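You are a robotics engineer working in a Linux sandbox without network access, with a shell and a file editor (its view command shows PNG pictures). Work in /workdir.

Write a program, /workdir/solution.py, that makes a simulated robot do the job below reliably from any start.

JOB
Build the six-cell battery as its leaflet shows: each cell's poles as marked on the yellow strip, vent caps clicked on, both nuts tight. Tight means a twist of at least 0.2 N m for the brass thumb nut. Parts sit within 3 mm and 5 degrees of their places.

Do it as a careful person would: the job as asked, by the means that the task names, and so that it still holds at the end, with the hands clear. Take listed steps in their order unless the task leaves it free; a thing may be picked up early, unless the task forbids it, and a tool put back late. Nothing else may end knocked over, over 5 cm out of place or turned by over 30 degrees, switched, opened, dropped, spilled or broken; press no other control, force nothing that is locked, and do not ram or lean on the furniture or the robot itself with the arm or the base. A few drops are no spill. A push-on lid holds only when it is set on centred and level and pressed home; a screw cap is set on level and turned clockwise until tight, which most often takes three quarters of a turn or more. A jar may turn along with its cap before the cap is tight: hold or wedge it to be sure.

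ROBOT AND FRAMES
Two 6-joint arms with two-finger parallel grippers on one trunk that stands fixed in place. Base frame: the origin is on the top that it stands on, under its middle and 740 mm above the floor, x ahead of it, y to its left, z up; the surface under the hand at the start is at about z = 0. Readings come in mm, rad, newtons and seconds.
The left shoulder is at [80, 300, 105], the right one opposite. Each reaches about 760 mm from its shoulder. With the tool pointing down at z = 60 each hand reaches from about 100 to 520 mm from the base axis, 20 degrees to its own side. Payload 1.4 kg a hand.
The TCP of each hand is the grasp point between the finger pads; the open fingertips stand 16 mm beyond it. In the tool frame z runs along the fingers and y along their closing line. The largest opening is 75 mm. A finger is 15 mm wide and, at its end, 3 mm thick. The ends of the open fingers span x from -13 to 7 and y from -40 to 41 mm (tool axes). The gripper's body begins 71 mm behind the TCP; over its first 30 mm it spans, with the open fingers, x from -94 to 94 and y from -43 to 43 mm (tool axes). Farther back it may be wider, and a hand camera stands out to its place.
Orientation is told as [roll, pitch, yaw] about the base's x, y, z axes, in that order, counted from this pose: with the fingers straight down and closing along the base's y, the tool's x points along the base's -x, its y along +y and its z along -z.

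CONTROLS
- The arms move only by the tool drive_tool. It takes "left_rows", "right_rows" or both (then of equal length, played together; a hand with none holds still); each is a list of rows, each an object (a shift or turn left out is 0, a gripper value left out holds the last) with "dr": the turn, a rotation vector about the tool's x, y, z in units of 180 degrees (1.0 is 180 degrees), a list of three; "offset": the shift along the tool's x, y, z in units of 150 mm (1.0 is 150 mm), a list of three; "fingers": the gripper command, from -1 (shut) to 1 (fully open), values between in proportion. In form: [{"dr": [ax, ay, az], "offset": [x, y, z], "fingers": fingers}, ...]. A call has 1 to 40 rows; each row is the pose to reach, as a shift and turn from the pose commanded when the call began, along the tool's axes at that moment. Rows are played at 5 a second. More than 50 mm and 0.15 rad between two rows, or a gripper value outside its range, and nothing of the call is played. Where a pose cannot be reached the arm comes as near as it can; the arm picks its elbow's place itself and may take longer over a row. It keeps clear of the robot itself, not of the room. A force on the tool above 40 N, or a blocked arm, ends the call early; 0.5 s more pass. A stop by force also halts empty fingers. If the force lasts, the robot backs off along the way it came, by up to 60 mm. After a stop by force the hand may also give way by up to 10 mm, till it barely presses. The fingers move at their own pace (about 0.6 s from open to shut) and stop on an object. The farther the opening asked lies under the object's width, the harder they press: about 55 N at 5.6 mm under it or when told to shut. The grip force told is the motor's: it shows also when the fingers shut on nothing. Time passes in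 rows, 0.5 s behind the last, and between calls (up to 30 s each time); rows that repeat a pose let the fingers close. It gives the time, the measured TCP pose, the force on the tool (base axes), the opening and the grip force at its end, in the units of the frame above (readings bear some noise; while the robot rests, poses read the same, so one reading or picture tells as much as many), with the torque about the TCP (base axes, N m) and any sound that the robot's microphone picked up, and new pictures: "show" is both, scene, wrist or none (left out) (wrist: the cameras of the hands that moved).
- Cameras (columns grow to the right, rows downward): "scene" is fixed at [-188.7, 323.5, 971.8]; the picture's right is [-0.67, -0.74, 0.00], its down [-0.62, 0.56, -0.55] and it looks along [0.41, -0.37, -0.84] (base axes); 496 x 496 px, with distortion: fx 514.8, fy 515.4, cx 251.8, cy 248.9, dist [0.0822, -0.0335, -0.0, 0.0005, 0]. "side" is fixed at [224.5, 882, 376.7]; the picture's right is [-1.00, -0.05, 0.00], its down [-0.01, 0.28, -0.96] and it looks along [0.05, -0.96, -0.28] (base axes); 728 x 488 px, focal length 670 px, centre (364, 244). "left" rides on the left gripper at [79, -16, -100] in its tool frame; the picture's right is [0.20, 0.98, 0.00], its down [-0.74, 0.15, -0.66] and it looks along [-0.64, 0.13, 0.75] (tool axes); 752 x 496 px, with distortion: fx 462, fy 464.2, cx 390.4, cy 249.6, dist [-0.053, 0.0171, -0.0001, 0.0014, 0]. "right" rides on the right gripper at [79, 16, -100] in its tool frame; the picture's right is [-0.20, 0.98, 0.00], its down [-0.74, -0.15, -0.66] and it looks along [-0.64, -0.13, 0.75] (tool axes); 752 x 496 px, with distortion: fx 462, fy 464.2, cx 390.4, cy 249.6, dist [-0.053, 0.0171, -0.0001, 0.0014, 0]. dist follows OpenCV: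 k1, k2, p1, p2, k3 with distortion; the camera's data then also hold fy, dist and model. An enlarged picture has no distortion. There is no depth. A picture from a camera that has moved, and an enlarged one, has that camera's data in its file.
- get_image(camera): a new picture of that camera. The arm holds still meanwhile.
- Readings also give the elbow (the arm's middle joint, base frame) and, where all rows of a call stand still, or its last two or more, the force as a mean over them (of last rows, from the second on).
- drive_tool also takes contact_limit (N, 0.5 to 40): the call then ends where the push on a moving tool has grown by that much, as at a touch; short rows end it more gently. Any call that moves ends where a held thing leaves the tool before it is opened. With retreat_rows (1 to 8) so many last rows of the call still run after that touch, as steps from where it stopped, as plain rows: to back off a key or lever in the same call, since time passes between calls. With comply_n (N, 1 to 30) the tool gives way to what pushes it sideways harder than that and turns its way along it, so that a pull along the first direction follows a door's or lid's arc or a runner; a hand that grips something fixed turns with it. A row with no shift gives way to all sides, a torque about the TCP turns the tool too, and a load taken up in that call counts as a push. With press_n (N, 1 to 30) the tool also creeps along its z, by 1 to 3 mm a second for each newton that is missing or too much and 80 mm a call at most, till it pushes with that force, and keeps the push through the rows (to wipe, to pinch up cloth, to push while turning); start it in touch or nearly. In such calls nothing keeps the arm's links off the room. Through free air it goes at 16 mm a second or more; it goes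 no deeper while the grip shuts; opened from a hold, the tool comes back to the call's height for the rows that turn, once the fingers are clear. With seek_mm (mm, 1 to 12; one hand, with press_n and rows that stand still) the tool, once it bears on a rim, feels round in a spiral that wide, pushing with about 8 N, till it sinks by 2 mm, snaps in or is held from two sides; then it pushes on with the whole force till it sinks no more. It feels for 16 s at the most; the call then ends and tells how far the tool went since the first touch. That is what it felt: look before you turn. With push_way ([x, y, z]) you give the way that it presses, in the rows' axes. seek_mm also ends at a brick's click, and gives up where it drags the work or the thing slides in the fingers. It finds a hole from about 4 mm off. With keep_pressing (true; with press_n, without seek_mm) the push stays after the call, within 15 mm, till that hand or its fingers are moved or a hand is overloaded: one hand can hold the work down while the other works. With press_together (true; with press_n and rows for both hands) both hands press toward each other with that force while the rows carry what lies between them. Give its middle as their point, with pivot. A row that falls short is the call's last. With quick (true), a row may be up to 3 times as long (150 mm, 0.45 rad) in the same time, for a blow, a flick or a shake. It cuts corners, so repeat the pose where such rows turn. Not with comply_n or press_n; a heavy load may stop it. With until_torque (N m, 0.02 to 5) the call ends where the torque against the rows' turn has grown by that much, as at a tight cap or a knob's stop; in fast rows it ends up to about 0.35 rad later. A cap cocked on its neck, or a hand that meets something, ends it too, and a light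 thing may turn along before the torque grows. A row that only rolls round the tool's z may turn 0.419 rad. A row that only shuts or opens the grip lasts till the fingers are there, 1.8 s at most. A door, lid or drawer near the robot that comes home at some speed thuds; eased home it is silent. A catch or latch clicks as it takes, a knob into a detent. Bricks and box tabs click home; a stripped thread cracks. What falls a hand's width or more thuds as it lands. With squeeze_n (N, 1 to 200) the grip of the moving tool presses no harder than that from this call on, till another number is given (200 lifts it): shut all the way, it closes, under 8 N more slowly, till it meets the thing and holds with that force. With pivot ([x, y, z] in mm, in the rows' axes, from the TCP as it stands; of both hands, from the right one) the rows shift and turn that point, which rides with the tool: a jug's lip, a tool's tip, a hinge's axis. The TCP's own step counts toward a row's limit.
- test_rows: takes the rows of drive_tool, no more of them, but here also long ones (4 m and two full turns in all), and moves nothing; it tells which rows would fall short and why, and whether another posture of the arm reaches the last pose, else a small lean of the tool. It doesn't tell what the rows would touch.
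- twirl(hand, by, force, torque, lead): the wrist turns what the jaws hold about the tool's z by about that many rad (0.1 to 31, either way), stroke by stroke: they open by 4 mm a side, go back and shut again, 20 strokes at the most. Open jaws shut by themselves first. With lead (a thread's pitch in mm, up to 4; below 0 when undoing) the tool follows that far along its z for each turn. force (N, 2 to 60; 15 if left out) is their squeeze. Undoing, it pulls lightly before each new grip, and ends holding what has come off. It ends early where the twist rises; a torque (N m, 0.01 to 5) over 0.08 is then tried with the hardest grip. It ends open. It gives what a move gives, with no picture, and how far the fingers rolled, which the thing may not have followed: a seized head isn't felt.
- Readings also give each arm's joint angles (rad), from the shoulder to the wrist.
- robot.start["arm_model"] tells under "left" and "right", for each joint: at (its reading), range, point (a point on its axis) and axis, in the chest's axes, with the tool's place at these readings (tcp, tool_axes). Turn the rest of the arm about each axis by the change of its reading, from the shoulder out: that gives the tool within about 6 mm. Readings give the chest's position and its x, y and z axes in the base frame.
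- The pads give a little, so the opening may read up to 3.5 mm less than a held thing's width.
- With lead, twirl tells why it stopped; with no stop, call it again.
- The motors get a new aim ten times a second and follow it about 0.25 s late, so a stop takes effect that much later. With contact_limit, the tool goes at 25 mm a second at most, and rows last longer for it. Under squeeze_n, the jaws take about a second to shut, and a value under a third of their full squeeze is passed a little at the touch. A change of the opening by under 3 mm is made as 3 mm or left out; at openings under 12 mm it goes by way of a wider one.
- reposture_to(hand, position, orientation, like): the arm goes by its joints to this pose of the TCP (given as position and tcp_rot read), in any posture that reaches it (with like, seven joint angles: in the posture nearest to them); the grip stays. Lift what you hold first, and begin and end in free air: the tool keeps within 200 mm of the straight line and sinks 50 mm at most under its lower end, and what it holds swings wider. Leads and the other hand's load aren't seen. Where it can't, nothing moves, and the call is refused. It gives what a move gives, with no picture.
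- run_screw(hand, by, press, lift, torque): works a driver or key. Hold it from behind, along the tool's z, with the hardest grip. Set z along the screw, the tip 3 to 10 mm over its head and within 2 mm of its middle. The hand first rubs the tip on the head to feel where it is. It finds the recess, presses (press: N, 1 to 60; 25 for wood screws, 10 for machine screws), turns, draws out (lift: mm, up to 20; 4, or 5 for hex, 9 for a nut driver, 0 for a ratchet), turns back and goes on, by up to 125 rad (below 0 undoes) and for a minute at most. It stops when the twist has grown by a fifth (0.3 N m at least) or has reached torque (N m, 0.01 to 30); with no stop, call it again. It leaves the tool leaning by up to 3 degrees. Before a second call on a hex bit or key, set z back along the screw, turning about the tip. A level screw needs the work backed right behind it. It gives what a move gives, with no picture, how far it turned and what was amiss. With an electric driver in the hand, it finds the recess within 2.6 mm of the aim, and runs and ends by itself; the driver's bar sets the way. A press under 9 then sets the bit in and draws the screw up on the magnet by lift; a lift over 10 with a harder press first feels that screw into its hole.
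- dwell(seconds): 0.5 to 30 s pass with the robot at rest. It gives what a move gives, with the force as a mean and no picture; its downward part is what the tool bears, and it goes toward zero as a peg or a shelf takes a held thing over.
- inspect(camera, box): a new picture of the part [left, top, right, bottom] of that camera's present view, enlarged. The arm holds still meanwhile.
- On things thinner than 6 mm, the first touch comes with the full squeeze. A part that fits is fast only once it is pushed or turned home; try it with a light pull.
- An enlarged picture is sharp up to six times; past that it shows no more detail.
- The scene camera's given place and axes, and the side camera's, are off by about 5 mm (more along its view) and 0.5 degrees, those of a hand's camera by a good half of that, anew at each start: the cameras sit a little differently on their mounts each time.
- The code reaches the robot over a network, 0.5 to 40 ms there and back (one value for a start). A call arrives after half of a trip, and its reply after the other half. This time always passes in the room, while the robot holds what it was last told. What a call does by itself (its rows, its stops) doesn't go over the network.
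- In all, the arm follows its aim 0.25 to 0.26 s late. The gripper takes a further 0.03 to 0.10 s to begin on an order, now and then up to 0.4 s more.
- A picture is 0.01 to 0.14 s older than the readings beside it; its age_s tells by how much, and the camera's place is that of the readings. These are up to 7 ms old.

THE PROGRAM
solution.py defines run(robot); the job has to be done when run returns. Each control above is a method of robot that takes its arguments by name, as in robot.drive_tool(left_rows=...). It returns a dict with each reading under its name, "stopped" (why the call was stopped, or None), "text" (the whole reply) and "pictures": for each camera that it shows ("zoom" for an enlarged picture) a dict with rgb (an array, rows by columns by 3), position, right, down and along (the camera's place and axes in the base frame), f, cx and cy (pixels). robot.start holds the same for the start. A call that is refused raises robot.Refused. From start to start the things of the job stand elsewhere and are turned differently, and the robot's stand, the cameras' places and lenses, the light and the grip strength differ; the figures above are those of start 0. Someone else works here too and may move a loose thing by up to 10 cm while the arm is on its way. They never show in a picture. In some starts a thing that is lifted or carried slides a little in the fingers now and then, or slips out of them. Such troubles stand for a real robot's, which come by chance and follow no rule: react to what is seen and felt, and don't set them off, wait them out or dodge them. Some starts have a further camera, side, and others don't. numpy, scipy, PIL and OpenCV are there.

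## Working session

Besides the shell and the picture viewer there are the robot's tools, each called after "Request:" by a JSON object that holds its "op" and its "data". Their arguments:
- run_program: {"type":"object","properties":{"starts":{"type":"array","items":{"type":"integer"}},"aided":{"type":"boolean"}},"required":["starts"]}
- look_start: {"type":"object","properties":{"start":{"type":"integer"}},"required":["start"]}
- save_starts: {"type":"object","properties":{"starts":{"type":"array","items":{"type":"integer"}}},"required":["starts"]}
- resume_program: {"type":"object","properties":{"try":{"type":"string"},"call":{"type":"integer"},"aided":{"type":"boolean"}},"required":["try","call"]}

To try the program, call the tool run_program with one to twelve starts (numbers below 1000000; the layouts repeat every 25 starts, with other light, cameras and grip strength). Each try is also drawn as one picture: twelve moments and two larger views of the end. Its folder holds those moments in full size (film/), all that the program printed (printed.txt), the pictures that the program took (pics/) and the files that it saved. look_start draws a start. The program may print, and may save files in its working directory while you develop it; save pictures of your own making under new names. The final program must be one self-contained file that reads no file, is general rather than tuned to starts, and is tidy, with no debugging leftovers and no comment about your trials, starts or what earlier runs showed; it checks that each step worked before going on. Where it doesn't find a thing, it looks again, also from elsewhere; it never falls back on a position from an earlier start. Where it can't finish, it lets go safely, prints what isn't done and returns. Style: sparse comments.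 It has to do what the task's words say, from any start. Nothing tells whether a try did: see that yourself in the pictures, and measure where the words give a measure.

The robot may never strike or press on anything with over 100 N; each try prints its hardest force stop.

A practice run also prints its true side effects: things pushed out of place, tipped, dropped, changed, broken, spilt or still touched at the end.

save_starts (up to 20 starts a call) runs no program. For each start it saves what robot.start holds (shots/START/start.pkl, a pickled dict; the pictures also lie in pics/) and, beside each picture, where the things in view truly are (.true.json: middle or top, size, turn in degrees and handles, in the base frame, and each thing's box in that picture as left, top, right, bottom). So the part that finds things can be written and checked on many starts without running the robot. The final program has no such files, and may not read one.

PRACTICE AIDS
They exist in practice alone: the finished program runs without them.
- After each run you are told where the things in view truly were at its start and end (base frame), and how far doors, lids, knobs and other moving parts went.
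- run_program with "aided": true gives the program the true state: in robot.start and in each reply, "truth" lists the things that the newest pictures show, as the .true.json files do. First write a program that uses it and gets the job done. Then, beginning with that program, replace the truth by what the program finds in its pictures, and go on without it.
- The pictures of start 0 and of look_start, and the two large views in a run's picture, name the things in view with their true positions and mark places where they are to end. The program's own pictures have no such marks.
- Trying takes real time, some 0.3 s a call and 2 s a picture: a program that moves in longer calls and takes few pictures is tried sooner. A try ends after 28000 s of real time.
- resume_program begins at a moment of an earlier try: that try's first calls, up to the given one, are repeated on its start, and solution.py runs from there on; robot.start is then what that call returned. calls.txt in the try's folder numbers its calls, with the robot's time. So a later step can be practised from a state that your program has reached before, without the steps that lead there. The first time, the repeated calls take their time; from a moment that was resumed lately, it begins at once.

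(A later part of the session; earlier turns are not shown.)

```bash
cd /workdir; ls runs | tail -12; cat dev/sum.sh; cat dev/mk.sh; dev/sum.sh '044*' 170 | tail -150
```

```text
038_start162
039_start162
040_start162
041_start162
042_start162
043_start162
044_start168
044_start169
044_start170
044_start171
044_start172
044_start173
#!/bin/bash
for d in /workdir/runs/$1; do echo "== $(basename $d)"; grep -h "Trying\|Giving\|STOP\|Not done\|The battery\|^END\|Error\|RECOVER\|insert.* False\|heard: [^s]\|not back" $d/log.txt | cut -c1-${2:-170}; done
#!/bin/bash
# mk.sh [extra dev files]: builds solution.py
cd /workdir; cat src/*.py > solution.py; for f in "$@"; do cat dev/$f.py >> solution.py; done; python3 -m py_compile solution.py && wc -l solution.py
== 044_start168
Trying again: the cell left the fingers
RECOVER 44 89.4 [('left', array([303., 389., 166.]), 0.0)]
   STOP 61 stopped in row 6 (left hand): the held thing left the tool; the commanded pose is now the measured one
   SOUND 61 heard: thud
Trying again: the left arm was stopped: stopped in row 6 (left hand): the held thing left the tool; the commanded pose is now the measured one
RECOVER 61 117.5 [('left', array([270., 244., 224.]), 0.0)]
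Trying again: the cap left the fingers
RECOVER 249 427.8 [('right', array([240.,  30.,  83.]), 0.0)]
Trying again: the cap does not lie as it did
RECOVER 277 508.4 [('right', array([190.,  35.,  71.]), 38.0)]
  insert 345-354 0.4s vent cap 3 False off [1.46 4.76 0.68 0.  ] rel [0.85 1.19 4.76] F [-0.3  0.1  6.6] q [ 0.98  0.62  1.04  1.18 -0.43 -0.97]
  insert 356-362 0.5s vent cap 3 False off [2.13 5.41 1.26 0.  ] rel [-1.04 -1.85  5.42] F [ 0.7  2.1 10.8] q [ 0.98  0.61  1.06  1.17 -0.43 -0.92]
   STOP 477 stopped in row 7 (right hand): the held thing left the tool; the commanded pose is now the measured one
   SOUND 477 heard: thud
Trying again: the right arm was stopped: stopped in row 7 (right hand): the held thing left the tool; the commanded pose is now the measured one
RECOVER 477 893.9 [('right', array([ 242., -103.,  153.]), 0.0)]
Trying again: the link left the fingers
RECOVER 599 1094.9 [('right', array([ 464., -222.,   84.]), 0.0)]
  insert 647-659 0.3s link 2-3 False off [ 3.1  11.2   1.44  0.24] rel [ 0.05 -3.1  11.2 ] F [-1.1  0.   2. ] q [0.72 0.54 1.13 1.1  0.49 0.75]
Trying again: the cover left the fingers
RECOVER 732 1290.4 [('left', array([454.,  44., 104.]), 0.0)]
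The battery is built.
END 1086 2007.9 real 3625
== 044_start169
Trying again: the cell left the fingers
RECOVER 121 215.0 [('left', array([384., 294., 173.]), 0.0)]
Trying again: the cap does not lie as it did
RECOVER 339 578.7 [('right', array([ 342., -267.,   84.]), 38.6)]
   SOUND 377 heard: thud
Trying again: the cap left the fingers
RECOVER 378 637.6 [('right', array([ 410., -121.,  153.]), 0.0)]
   STOP 1113 stopped in row 6 (right hand): the held thing left the tool; the commanded pose is now the measured one
Trying again: the right arm was stopped: stopped in row 6 (right hand): the held thing left the tool; the commanded pose is now the measured one
RECOVER 1113 2637.9 [('right', array([199., -91.,  80.]), 0.0)]
Trying again: the cap does not lie as it did
RECOVER 1170 2736.2 [('left', array([226., 192.,  66.]), 37.7)]
Trying again: the link left the fingers
RECOVER 1313 2955.9 [('right', array([ 153., -159.,   90.]), 0.0)]
Trying again: the nut left the fingers
RECOVER 1443 3144.0 [('left', array([257., 196.,  81.]), 0.0)]
The battery is built.
END 1804 3853.4 real 11758
== 044_start170
Trying again: the cell left the fingers
RECOVER 129 231.4 [('left', array([361., 226., 162.]), 0.0)]
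   STOP 223 stopped in row 7 (left hand): the held thing left the tool; the commanded pose is now the measured one
   SOUND 223 heard: thud
Trying again: the left arm was stopped: stopped in row 7 (left hand): the held thing left the tool; the commanded pose is now the measured one
RECOVER 223 403.4 [('left', array([421., 156., 259.]), 0.0)]
   SOUND 398 heard: thud
Trying again: the cap left the fingers
RECOVER 399 710.4 [('right', array([274., -32., 165.]), 0.0)]
Trying again: the cap does not lie as it did
RECOVER 409 748.2 [('right', array([142., -62.,  80.]), 37.0)]
Trying again: the cap does not lie as it did
RECOVER 451 840.7 [('right', array([207.,  14.,  82.]), 38.4)]
Not done: vent cap 2 is not in place; link 1-2 is not in place; link 3-4 is not in place; link 5-6 is not in place; link 2-3 is not in place; link 4-5 is not in place; th
END 1646 4140.5 real 15204
== 044_start171
   STOP 64 stopped in row 20 (right hand): the held thing left the tool; the commanded pose is now the measured one
Trying again: the right arm was stopped: stopped in row 20 (right hand): the held thing left the tool; the commanded pose is now the measured one
RECOVER 64 119.9 [('right', array([ 252., -104.,  173.]), 0.0)]
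Trying again: no way to take the cell as it now lies
RECOVER 74 177.2 [('right', array([ 112., -176.,   85.]), 54.0)]
  insert 109-120 0.4s cell 3 False off [ 1.3  37.86  0.42  0.94] rel [ 0.78  1.   37.87] F [-0.4 -0.4  3.9] q [ 0.7  -0.06  2.03  0.58 -0.58 -0.56]
  insert 122-129 0.4s cell 3 False off [ 0.98 37.76  0.51  1.43] rel [ 0.88  0.34 37.76] F [-1.6 -0.9  2.5] q [ 0.7  -0.06  2.03  0.58 -0.59 -0.56]
  insert 131-137 0.8s cell 3 False off [1.77 7.6  2.24 0.12] rel [1.76 0.02 7.6 ] F [-4.1 -0.1  7.9] q [ 0.7  -0.07  2.16  0.43 -0.57 -0.55]
Trying again: the cell left the fingers
RECOVER 162 302.1 [('right', array([161., 154., 189.]), 0.0)]
Trying again: the cap left the fingers
RECOVER 428 742.1 [('right', array([ 461., -589.,   73.]), 0.0)]
  insert 482-498 0.6s vent cap 5 False off [2.57 0.87 2.16 0.  ] rel [2.55 0.3  0.87] F [-3.3 -1.9  1. ] q [ 0.42 -0.33  2.32  0.41 -0.3  -0.21]
  insert 500-509 0.5s vent cap 5 False off [1.49 0.7  1.7  0.  ] rel [ 1.48 -0.19  0.7 ] F [-2.2 -0.4  0.8] q [ 0.42 -0.34  2.33  0.4  -0.3  -0.21]
  insert 511-518 0.6s vent cap 5 False off [1.88 4.34 1.44 0.  ] rel [0.48 1.83 4.34] F [-0.2 -1.   5.3] q [ 0.42 -0.36  2.33  0.41 -0.27 -0.17]
  insert 520-525 0.5s vent cap 5 False off [1.1  4.51 1.82 0.  ] rel [-0.41  1.03  4.51] F [1.8 0.4 5.9] q [ 0.42 -0.35  2.32  0.42 -0.27 -0.18]
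  insert 527-533 0.5s vent cap 5 False off [0.58 4.23 1.79 0.  ] rel [-0.49 -0.29  4.23] F [1.4 0.5 5.2] q [ 0.41 -0.36  2.33  0.42 -0.28 -0.17]
Trying again: the link left the fingers
RECOVER 635 1027.0 [('right', array([ 270., -372.,   82.]), 0.0)]
The battery is built.
END 1084 1874.3 real 2875
== 044_start172
Trying again: the cell left the fingers
RECOVER 160 276.6 [('left', array([496., 199., 199.]), 0.0)]
Trying again: the cap is not under the hand
RECOVER 482 764.4 [('right', array([ 435., -549.,   37.]), 37.8)]
Trying again: the cap left the fingers
RECOVER 494 786.9 [('right', array([ 413., -474.,   80.]), 0.0)]
Trying again: the link left the fingers
RECOVER 562 897.3 [('right', array([ 196., -549.,   81.]), 0.0)]
Trying again: the cover left the fingers
RECOVER 677 1073.6 [('right', array([ 478., -146.,   99.]), 0.0)]
Trying again: the nut left the fingers
RECOVER 723 1145.8 [('right', array([151., -30.,  81.]), 0.0)]
Trying again: the left arm fell short of its aim
RECOVER 768 1222.1 [('left', array([ 100., -190.,   78.]), 46.7)]
Trying again: the left arm fell short of its aim
RECOVER 775 1237.9 [('left', array([ 102., -194.,   72.]), 46.7)]
Trying again: the left arm fell short of its aim
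RECOVER 782 1254.4 [('left', array([  99., -192.,   73.]), 46.7)]
Trying again: the left arm fell short of its aim
RECOVER 789 1272.2 [('left', array([  98., -190.,   78.]), 46.7)]
Trying again: the left arm fell short of its aim
RECOVER 796 1289.2 [('left', array([ 101., -189.,   76.]), 46.7)]
Trying again: the left arm fell short of its aim
RECOVER 803 1305.8 [('left', array([ 100., -191.,   77.]), 46.7)]
The battery is built.
END 1178 2029.8 real 3105
== 044_start173
   SOUND 144 heard: thud
Trying again: the cell left the fingers
RECOVER 145 257.9 [('left', array([154., 123., 208.]), 0.0)]
Trying again: the cap is not under the hand
RECOVER 231 417.0 [('right', array([ 294., -426.,   37.]), 37.8)]
Trying again: the cap left the fingers
RECOVER 330 561.5 [('right', array([ 228., -297.,   78.]), 0.0)]
Trying again: the link left the fingers
RECOVER 441 732.7 [('right', array([ 347., -147.,  192.]), 0.0)]
Trying again: the link is not under the hand
RECOVER 551 919.8 [('right', array([ 395., -121.,   38.]), 28.1)]
Trying again: the link is not under the hand
RECOVER 558 935.5 [('right', array([ 396., -121.,   38.]), 28.1)]
Trying again: the link is not under the hand
RECOVER 600 1019.6 [('right', array([ 394., -122.,   38.]), 24.8)]
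Trying again: the link is not under the hand
RECOVER 622 1117.5 [('right', array([ 395., -121.,   37.]), 28.1)]
Trying again: the link is not under the hand
RECOVER 660 1282.5 [('right', array([ 395., -122.,   38.]), 28.1)]
Trying again: the link is not under the hand
RECOVER 669 1318.9 [('right', array([ 394., -121.,   38.]), 28.1)]
Trying again: the link is not under the hand
RECOVER 678 1350.9 [('right', array([ 394., -122.,   39.]), 28.1)]
Trying again: the link is not under the hand
RECOVER 687 1374.5 [('right', array([ 395., -121.,   37.]), 28.1)]
Trying again: the link is not under the hand
RECOVER 696 1423.4 [('right', array([ 394., -121.,   36.]), 28.1)]
Trying again: the link is not under the hand
RECOVER 705 1456.5 [('right', array([ 396., -121.,   38.]), 28.1)]
Trying again: the link is not under the hand
RECOVER 714 1489.7 [('right', array([ 394., -123.,   39.]), 28.1)]
Giving up: the link is not under the hand
RECOVER 723 1527.8 [('right', array([ 395., -121.,   35.]), 28.1)]
Not done: link 4-5 is not in place; the cover is not in place; thumb nut 1 is not in place; thumb nut 2 is not in place; thumb nut 1 is not tight; thumb nut 2 is not tigh
END 741 1586.8 real 2317
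```

```bash
cd /workdir; cat dev/hooks.py; echo; awk '/RECOVER 378/{f=1} f{print; n++} n>60{exit}' runs/044_start169/log.txt | cut -c1-200
```

```text
# ======== dev hooks
import pickle, time, os, traceback, gzip
np.set_printoptions(precision=2, suppress=True, linewidth=200)
import sys, types, builtins
_m=types.ModuleType('sol'); sys.modules['sol']=_m
for _k,_v in list(globals().items()):
    if isinstance(_v,type) and _v.__module__==__name__: _v.__module__='sol'; setattr(_m,_k,_v)
_f=open('log.txt','w')
def print(*a,**k):
    builtins.print(*a,file=_f,flush=True,**k)
    if str(a[0]).startswith('Trying'): D.troubles+=1
    if str(a[0]).startswith(('Not done','The battery')): builtins.print(str(a[0])[:120])
class D: troubles=0; patience=9; most=1900; n=0; t=0; pics=0; save=True; truth=None; verbose=True; t0=time.time(); log=[]; tints=[]
def canvas(v):
    im=np.clip(v.rgb[:,:,::-1],0,255).astype(np.uint8).copy(); im[v.clear==0]=im[v.clear==0]//2+np.uint8([40,0,40]); return im
def draw(im,v,fit,txt):
    if not hasattr(fit,'line'): return
    uv=v.pixels(move(fit.T,fit.line.P))
    for p,h in zip(uv,fit.hit): cv2.circle(im,tuple(int(x) for x in np.round(p*16)),13,(0,255,0) if h>.5 else (255,0,255),-1,cv2.LINE_AA,4)
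    cv2.putText(im,txt,tuple(int(x) for x in uv.mean(0)+[10,-10]),0,.5,(255,255,0) if fit.good else (0,0,255),1,cv2.LINE_AA)
class Spy:
    def __init__(s,r): s.r=r; s.start=r.start; s.Refused=r.Refused
    def __getattr__(s,k):
        f=getattr(s.r,k)
        def g(**kw):
            r=f(**kw); D.n+=1; D.t=r.get('time_s',D.t); D.last=r
            if r.get('truth'): D.truth=r['truth']
            if r.get('stopped'): print('   STOP',D.n,r['stopped'])
            for l in r['text'].split('\n'):
                if 'sound' in l.lower() or 'heard' in l.lower(): print('   SOUND',D.n,l[:150])
            return r
        return g
def wrapm(cls,name):
    def deco(f):
        old=getattr(cls,name); setattr(cls,name,lambda s,*a,**k:f(old,s,*a,**k))
    return deco
FITS={}
@wrapm(World,'fit')
def _(old,s,view,camera,thing,*a):
    f=old(s,view,camera,thing,*a)
    if hasattr(f,'line') and not view.fixed and f.hit.mean()>.6 and f.count>20 and norm(f.T[:3,3])<260:
        uv,n,_=f.line.project(view,f.T); k=np.nonzero(f.hit>.7)[0][::3]; D.tints.append(np.c_[f.line.inner[k],tint(view.at(view.rgb,(uv-2.5*n)[k]))].astype(np.float16))
    if thing not in FITS or f.score>FITS[thing].score or f.good: FITS[thing]=f
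    return f
@wrapm(World,'forget')
def _(old,s,t): print('   forget',t.kind,t.where()[:3,3]); return old(s,t)
@wrapm(World,'enter')
def _(old,s,t): print('   found',t.kind,t.middle()[:2].round(),'z %.0f up'%t.middle()[2],t.where()[2,:3],'%.2f'%t.fit.score,'call',D.n); return old(s,t)
@wrapm(Rig,'take_in')
def _(old,s,view,*a,**k):
    FITS.clear(); r=old(s,view,*a,**k)
    if D.save:
        im=canvas(view)
        for t,f in FITS.items(): draw(im,view,f,'%s %.2f'%(t.kind[:3],f.score))
        cv2.putText(im,str(D.n),(5,20),0,.7,(255,255,255),2); cv2.imwrite('v%04d.jpg'%D.n,im,[1,80])
    if D.verbose: print('   look',D.n,'S' if view.fixed else 'W',' '.join('%s%s%.0f'%(t.kind[:3],'=' if f.good else '!',100*f.score) for t,f in FITS.items()))
    return r
@wrapm(Rig,'drive')
def _(old,s,arm,C,**k):
    q,c=arm.q.copy(),arm.aimed.copy(); b=(arm.band.copy(),arm.sag(arm.q).copy())
    try: return old(s,arm,C,**k)
    finally: D.log.append(dict(n=D.n,t=D.t,arm=arm.name,q0=q,c0=c,C=np.array(C)[-4:],rows=len(C),q=arm.q.copy(),band=b[0],sag=b[1],F=arm.force,Tq=arm.torque,w=arm.width,held=arm.held and arm.held.kind))
@wrapm(Rig,'settle')
def _(old,s,arm,goal,point,within,*a,**k):
    e=lambda:np.r_[move(goal,point)-move(arm.where(),point),turn_of(goal@inv(arm.where()))/DEG]; e0=e(); n=D.n; r=old(s,arm,goal,point,within,*a,**k)
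    if D.verbose: print('   settle',n,D.n-n,e0.round(1),'->',e().round(1),r)
    return r
def dump(obj,name):
    rig=getattr(obj,'rig',obj); r=rig.robot; rig.robot=None
    for v in rig.frames.values(): v.rgb=v.code=None
    try: pickle.dump((obj,D.n),gzip.open(name,"wb",1))
    finally: rig.robot=r
def save_world(rig,robot):
    W=rig.world
    pickle.dump(robot.start.get('truth'),open('truth.pkl','wb'))
    pickle.dump(dict(things=[(t.kind,t.where()) for t in W.shown()],floor=W.floor.__dict__,strip=W.strip,marks=W.marks,arms=[dict(stand=a.stand.T,bend=a.bend.value,mount=a.mount.T) for a in rig.arms]),open('world.pkl','wb'))
def tell(cls,name,fmt):
    @wrapm(cls,name)
    def _(old,s,*a,**k):
        t=time.process_time(); n=D.n
        r=old(s,*a,**k); x=fmt(s,r,*a)
        if x is not None: print('  %s %d-%d %.1fs'%(name,n,D.n,time.process_time()-t),x)
        return r
def tiltof(T): return np.degrees(np.arcsin(np.clip(-T[2,0],-1,1)))
tell(Planner,'choose',lambda s,r,*a:'none' if r[0]==np.inf else 'cost %.1f %s %s at %s -> %s'%(r[0],r[1].name,r[2].kind,r[2].where()[:2,3].round(),[(p.name,*p.where()[:2,3].round().tolist(),round(lean(p.T)/DEG)) if p.holder is None else p.name for p in r[3]]))
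tell(Job,'hold',lambda s,r,arm,p:'w %.1f q %s'%(arm.width,arm.q))
tell(Job,'take',lambda s,r,arm,p,l:'w %.1f in hand %s %s'%(arm.width,p.T[:3,3],p.T[:3,2]))
tell(Job,'insert',lambda s,r,arm,p,pl,seat:'%s %s off %s rel %s F %s q %s'%(pl.name,r,np.array(s.offset(p,seat())),p.where()[:3,3]-seat()[:3,3],arm.force,arm.q))
tell(Job,'check',lambda s,r,arm,p,pl,t:'%s off %s rel %s'%(pl.name,np.array(s.offset(p,pl.where()@t)),(inv(pl.where())@p.where())[:3,3]))
tell(Space,'route',lambda s,r,*a:'margin %.0f'%(r[1]*18) if r[1]<1 else None)
@wrapm(Job,'advance')
def _(old,s):
    if D.n>D.most or D.troubles>D.patience: raise SystemError('too long')
    dump(s,'job%04d.pkl'%D.n); print('ADVANCE',D.n,'t=%.0f'%D.t,'cpu=%.0f'%time.process_time(),'done',sum(bool(p.part) for l in s.steps for p in l),'things',len(s.world.things)); return old(s)
def resumed(robot,path):
    job,D.n=pickle.load(gzip.open(path)); job.rig.robot=Spy(robot)
    for t in job.world.things: t.shape=SHAPES[t.kind]; t.__dict__.setdefault('misses',0); t.__dict__.setdefault('sightings',5)
    for a in job.rig.arms: a.__dict__.setdefault('adrift',False); a.__dict__.setdefault('refused',[])
    job.world.__dict__.setdefault('upsets',[]); job.__dict__.setdefault('doubt',False); job.__dict__.setdefault('whole',set(FALLEN)); job.planner.__dict__.setdefault('barred',[]); job.planner.__dict__.setdefault('askew',False)
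    for l in job.steps:
        for p in l: p.__dict__.setdefault('rest',p.T)
    for i,t in list(enumerate(job.world.things))[::-1]:
        if t.holder is None and any(o.kind==t.kind and norm(o.middle()-t.middle())<8 for o in job.world.things[:i]): job.world.things.remove(t); t.drop()
    want=[float(l.split()[1]) for l in open(os.path.dirname(path)+'/calls.txt') if l.split()[0]==str(D.n)][0]; D.t=robot.start['time_s']
    if abs(want-D.t)>.25: raise SystemError('replay diverged %.1f %.1f'%(want,D.t))
    for a in job.rig.arms: a.read(robot.start)
    return job
def play(job):
    try:
        try: job.build()
        except Trouble as e: print('Giving up:',e); builtins.print('Giving up:',e)
        job.finish()
    except Exception as e: print(traceback.format_exc()); builtins.print(repr(e))
    print('END',D.n,D.t,'real %.0f'%(time.time()-D.t0)); finish(job)
TQ=[]
@wrapm(Job,'torque')
def _(old,s,*a):
    r=old(s,*a); TQ.append(r); return r
def _w(s,r,arm,nut,*a):
    t=np.array(TQ); TQ.clear(); return 'torque %.2f h %.2f %s'%(r,nut.T[2,3]-NUT_SEAT,(100*t).round().astype(int))
tell(Job,'wring',_w)
tell(Planner,'stroke',lambda s,r,*a:'%s %d deg tilt %.0f'%(r[0].name,5*len(r[1])-5,tiltof(r[1][0])))
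@wrapm(Job,'screw')
def _(old,s,p,l):
    dump(s,'job%04d.pkl'%D.n); print('SCREW',p.name,l,D.n,D.t); return old(s,p,l)
@wrapm(Job,'recover')
def _(old,s):
    dump(s,'job%04d.pkl'%D.n); print('RECOVER',D.n,D.t,[(a.name,a.where()[:3,3].round(),a.width) for a in s.rig.arms if abs(a.q-a.rest).max()>.1]); return old(s)
def finish(job):
    pickle.dump(D.log,open('log.pkl','wb')); dump(job,'end.pkl')
    if D.tints: np.save('tints.npy',np.vstack(D.tints))
@wrapm(Job,'watch')
def _(old,s,arm,part,place):
    r=old(s,arm,part,place)
    if place.holder and part.kind in ('cover','nut'):
        b=place.base().guess(); c=s.belief.cov((b@(inv(b.T)@part.where())).inv()@part.guess()); d=np.sqrt(np.diag(c)); n=nudge_of(inv(place.where())@part.where())
        print('   watch',r,'sd',d[:3],d[3:]/DEG,'rel',n[:3],n[3:]/DEG)
    return r

RECOVER 378 637.6 [('right', array([ 410., -121.,  153.]), 0.0)]
   forget cap [ 412.02 -118.21  132.25]
   look 382 W cov=93
   found cap [ 393. -135.] z 8 up [-0. -0. -1.] 0.86 call 384
   look 384 W car=72 cov=87 cel=77 cel=85 cel!0 lin=81 cap=60 lin=89 cap=86
   look 386 W car=95 cov=81 cel=77 cel=82 lin=76 cap=77 cap=90 cap=92
ADVANCE 386 t=649 cpu=141 done 10 things 22
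  choose 386-386 2.1s cost 4.1 right cap at [ 160. -279.] -> ['vent cap 1', 'vent cap 2']
   look 388 W lin=57 cap=83 cap=46 nut!3
   look 390 W cap=96
   settle 390 0 [-0.3  0.1  0.2  0.1  0.5 -0.3] -> [-0.3  0.1  0.2  0.1  0.5 -0.3] True
   settle 391 1 [ 1.4  0.1  1.3 -0.1 -0.4 -0.1] -> [-0.8 -0.  -0.1  0.4  0.7  0.4] True
  hold 393-393 0.0s w 14.2 q [-0.25  0.13  2.34  1.2   0.2  -0.36]
   look 395 W lin=56 lin=90 cap=86 nut!0
  take 386-395 2.0s w 14.2 in hand [-5.57  0.01 22.47] [ 0.48  0.   -0.88]
   look 397 W car=54 cov=66 cel=81 cel=90 cel=91 cel=87 cap=65
   look 399 W car=61 cel=86 cel=85 cap=57
   settle 399 3 [ 1.9 -2.3  1.4  1.  -1.2 -0.2] -> [ 0.2 -0.1  0.2  0.3 -0.3  2. ] True
   look 403 W car=61 cel=85 cel=87 cap=63
   settle 403 0 [ 0.5 -0.1  0.1  0.2 -0.8  1.9] -> [ 0.5 -0.1  0.1  0.2 -0.8  1.9] True
   SOUND 408 heard: snap
  insert 399-409 0.4s vent cap 1 True off [1.37 0.61 1.14 0.  ] rel [-1.21  0.63  0.61] F [0.3 0.4 0.5] q [ 1.15  0.77  0.94  1.35 -0.45  1.84]
   look 413 W car=66 cov=70 cel=85 cap=87
  check 412-414 0.3s vent cap 1 off [0.23 0.8  0.33 0.  ] rel [-0.21  0.09  0.8 ]
ADVANCE 414 t=692 cpu=148 done 11 things 22
  choose 414-414 16.9s cost 74.5 right cap at [ 393. -134.] -> [('a free spot', 200.0, -90.0, 180)]
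  choose 414-414 21.5s cost 74.3 right cap at [ 393. -134.] -> [('a free spot', 200.0, -90.0, 180)]
  choose 414-414 16.1s cost 74.4 right cap at [ 393. -134.] -> [('a free spot', 200.0, -90.0, 180)]
  choose 414-414 18.7s cost 74.2 right cap at [ 393. -134.] -> [('a free spot', 200.0, -90.0, 180)]
  choose 414-414 20.9s cost 74.2 right cap at [ 393. -134.] -> [('a free spot', 200.0, -90.0, 180)]
   look 416 W car=64 cel=78 cov=88 cap=67 lin=74 lin=86 cap=69 cap=45
   look 418 W car=67 cel=63 cov=83 cap=73
   settle 418 2 [-1.7  0.5  0.   0.2 -0.2 -2.1] -> [-1.2 -0.1  0.1  0.3 -0.9 -0.7] True
   settle 421 2 [ 2.4  1.3  2.4  0.2 -0.6  0.2] -> [ 0.3  0.8  1.1 -0.  -0.3  0.2] True
  hold 424-424 0.0s w 14.5 q [ 0.21  0.58  1.58  1.11  0.28 -1.31]
   look 426 W car=62 cel=75 cap=82
  take 414-426 3.2s w 14.5 in hand [ 2.67 -0.01  3.69] [-0.24  0.    0.97]
  route 426-426 2.3s margin 13
   look 429 W lin=85 nut=83 cap=56 lin=54
   look 431 W lin=83 nut=86 cap=51
   look 437 W lin=88 nut=83 lin=58 cap=63 cap=45
  check 435-437 1.2s a free spot off [ 0.94 -0.    0.    0.  ] rel [ 0.43  0.83 -0.  ]
ADVANCE 437 t=765 cpu=249 done 11 things 22
  choose 437-437 43.8s cost 76.2 right cap at [200. -91.] -> [('a free spot', 200.0, -90.0, 180)]
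  choose 437-437 41.4s cost 76.2 right cap at [200. -91.] -> [('a free spot', 200.0, -90.0, 180)]
  choose 437-437 36.6s cost 76.2 right cap at [200. -91.] -> [('a free spot', 200.0, -90.0, 180)]
  choose 437-437 35.6s cost 76.2 right cap at [200. -91.] -> [('a free spot', 200.0, -90.0, 180)]
  choose 437-437 34.3s cost 76.2 right cap at [200. -91.] -> [('a free spot', 200.0, -90.0, 180)]
   look 439 W car=83 cel!0 cel!0 cel!0 cel!0 cel!0 cap=58 cap=52
   look 441 W lin=85 cap=77
   settle 441 0 [-0.5 -1.2 -0.1 -0.1  0.1 -0.7] -> [-0.5 -1.2 -0.1 -0.1  0.1 -0.7] True
   settle 442 0 [ 0.1  0.6  0.2 -0.   0.   0.1] -> [ 0.1  0.6  0.2 -0.   0.   0.1] True
  hold 443-443 0.0s w 14.8 q [1.08 0.1  2.15 0.94 0.04 1.03]
   look 445 W car=84 cel!0 cap=47
  take 437-445 2.0s w 14.8 in hand [0.38 0.06 4.38] [0.02 0.   1.  ]
   look 447 W lin=88 cap=45 nut=85 nut=72
   look 449 W lin=84 nut=80 cap=44
   look 455 W lin=90 nut=87 cap=66 nut=73 cap=57 lin!11
  check 453-455 1.1s a free spot off [ 0.88 -0.    0.    0.  ] rel [ 0.37 -0.8  -0.  ]
ADVANCE 455 t=816 cpu=445 done 11 things 22
  choose 455-455 33.6s cost 79.2 right cap at [199. -90.] -> [('a free spot', 200.0, -90.0, 180)]
```

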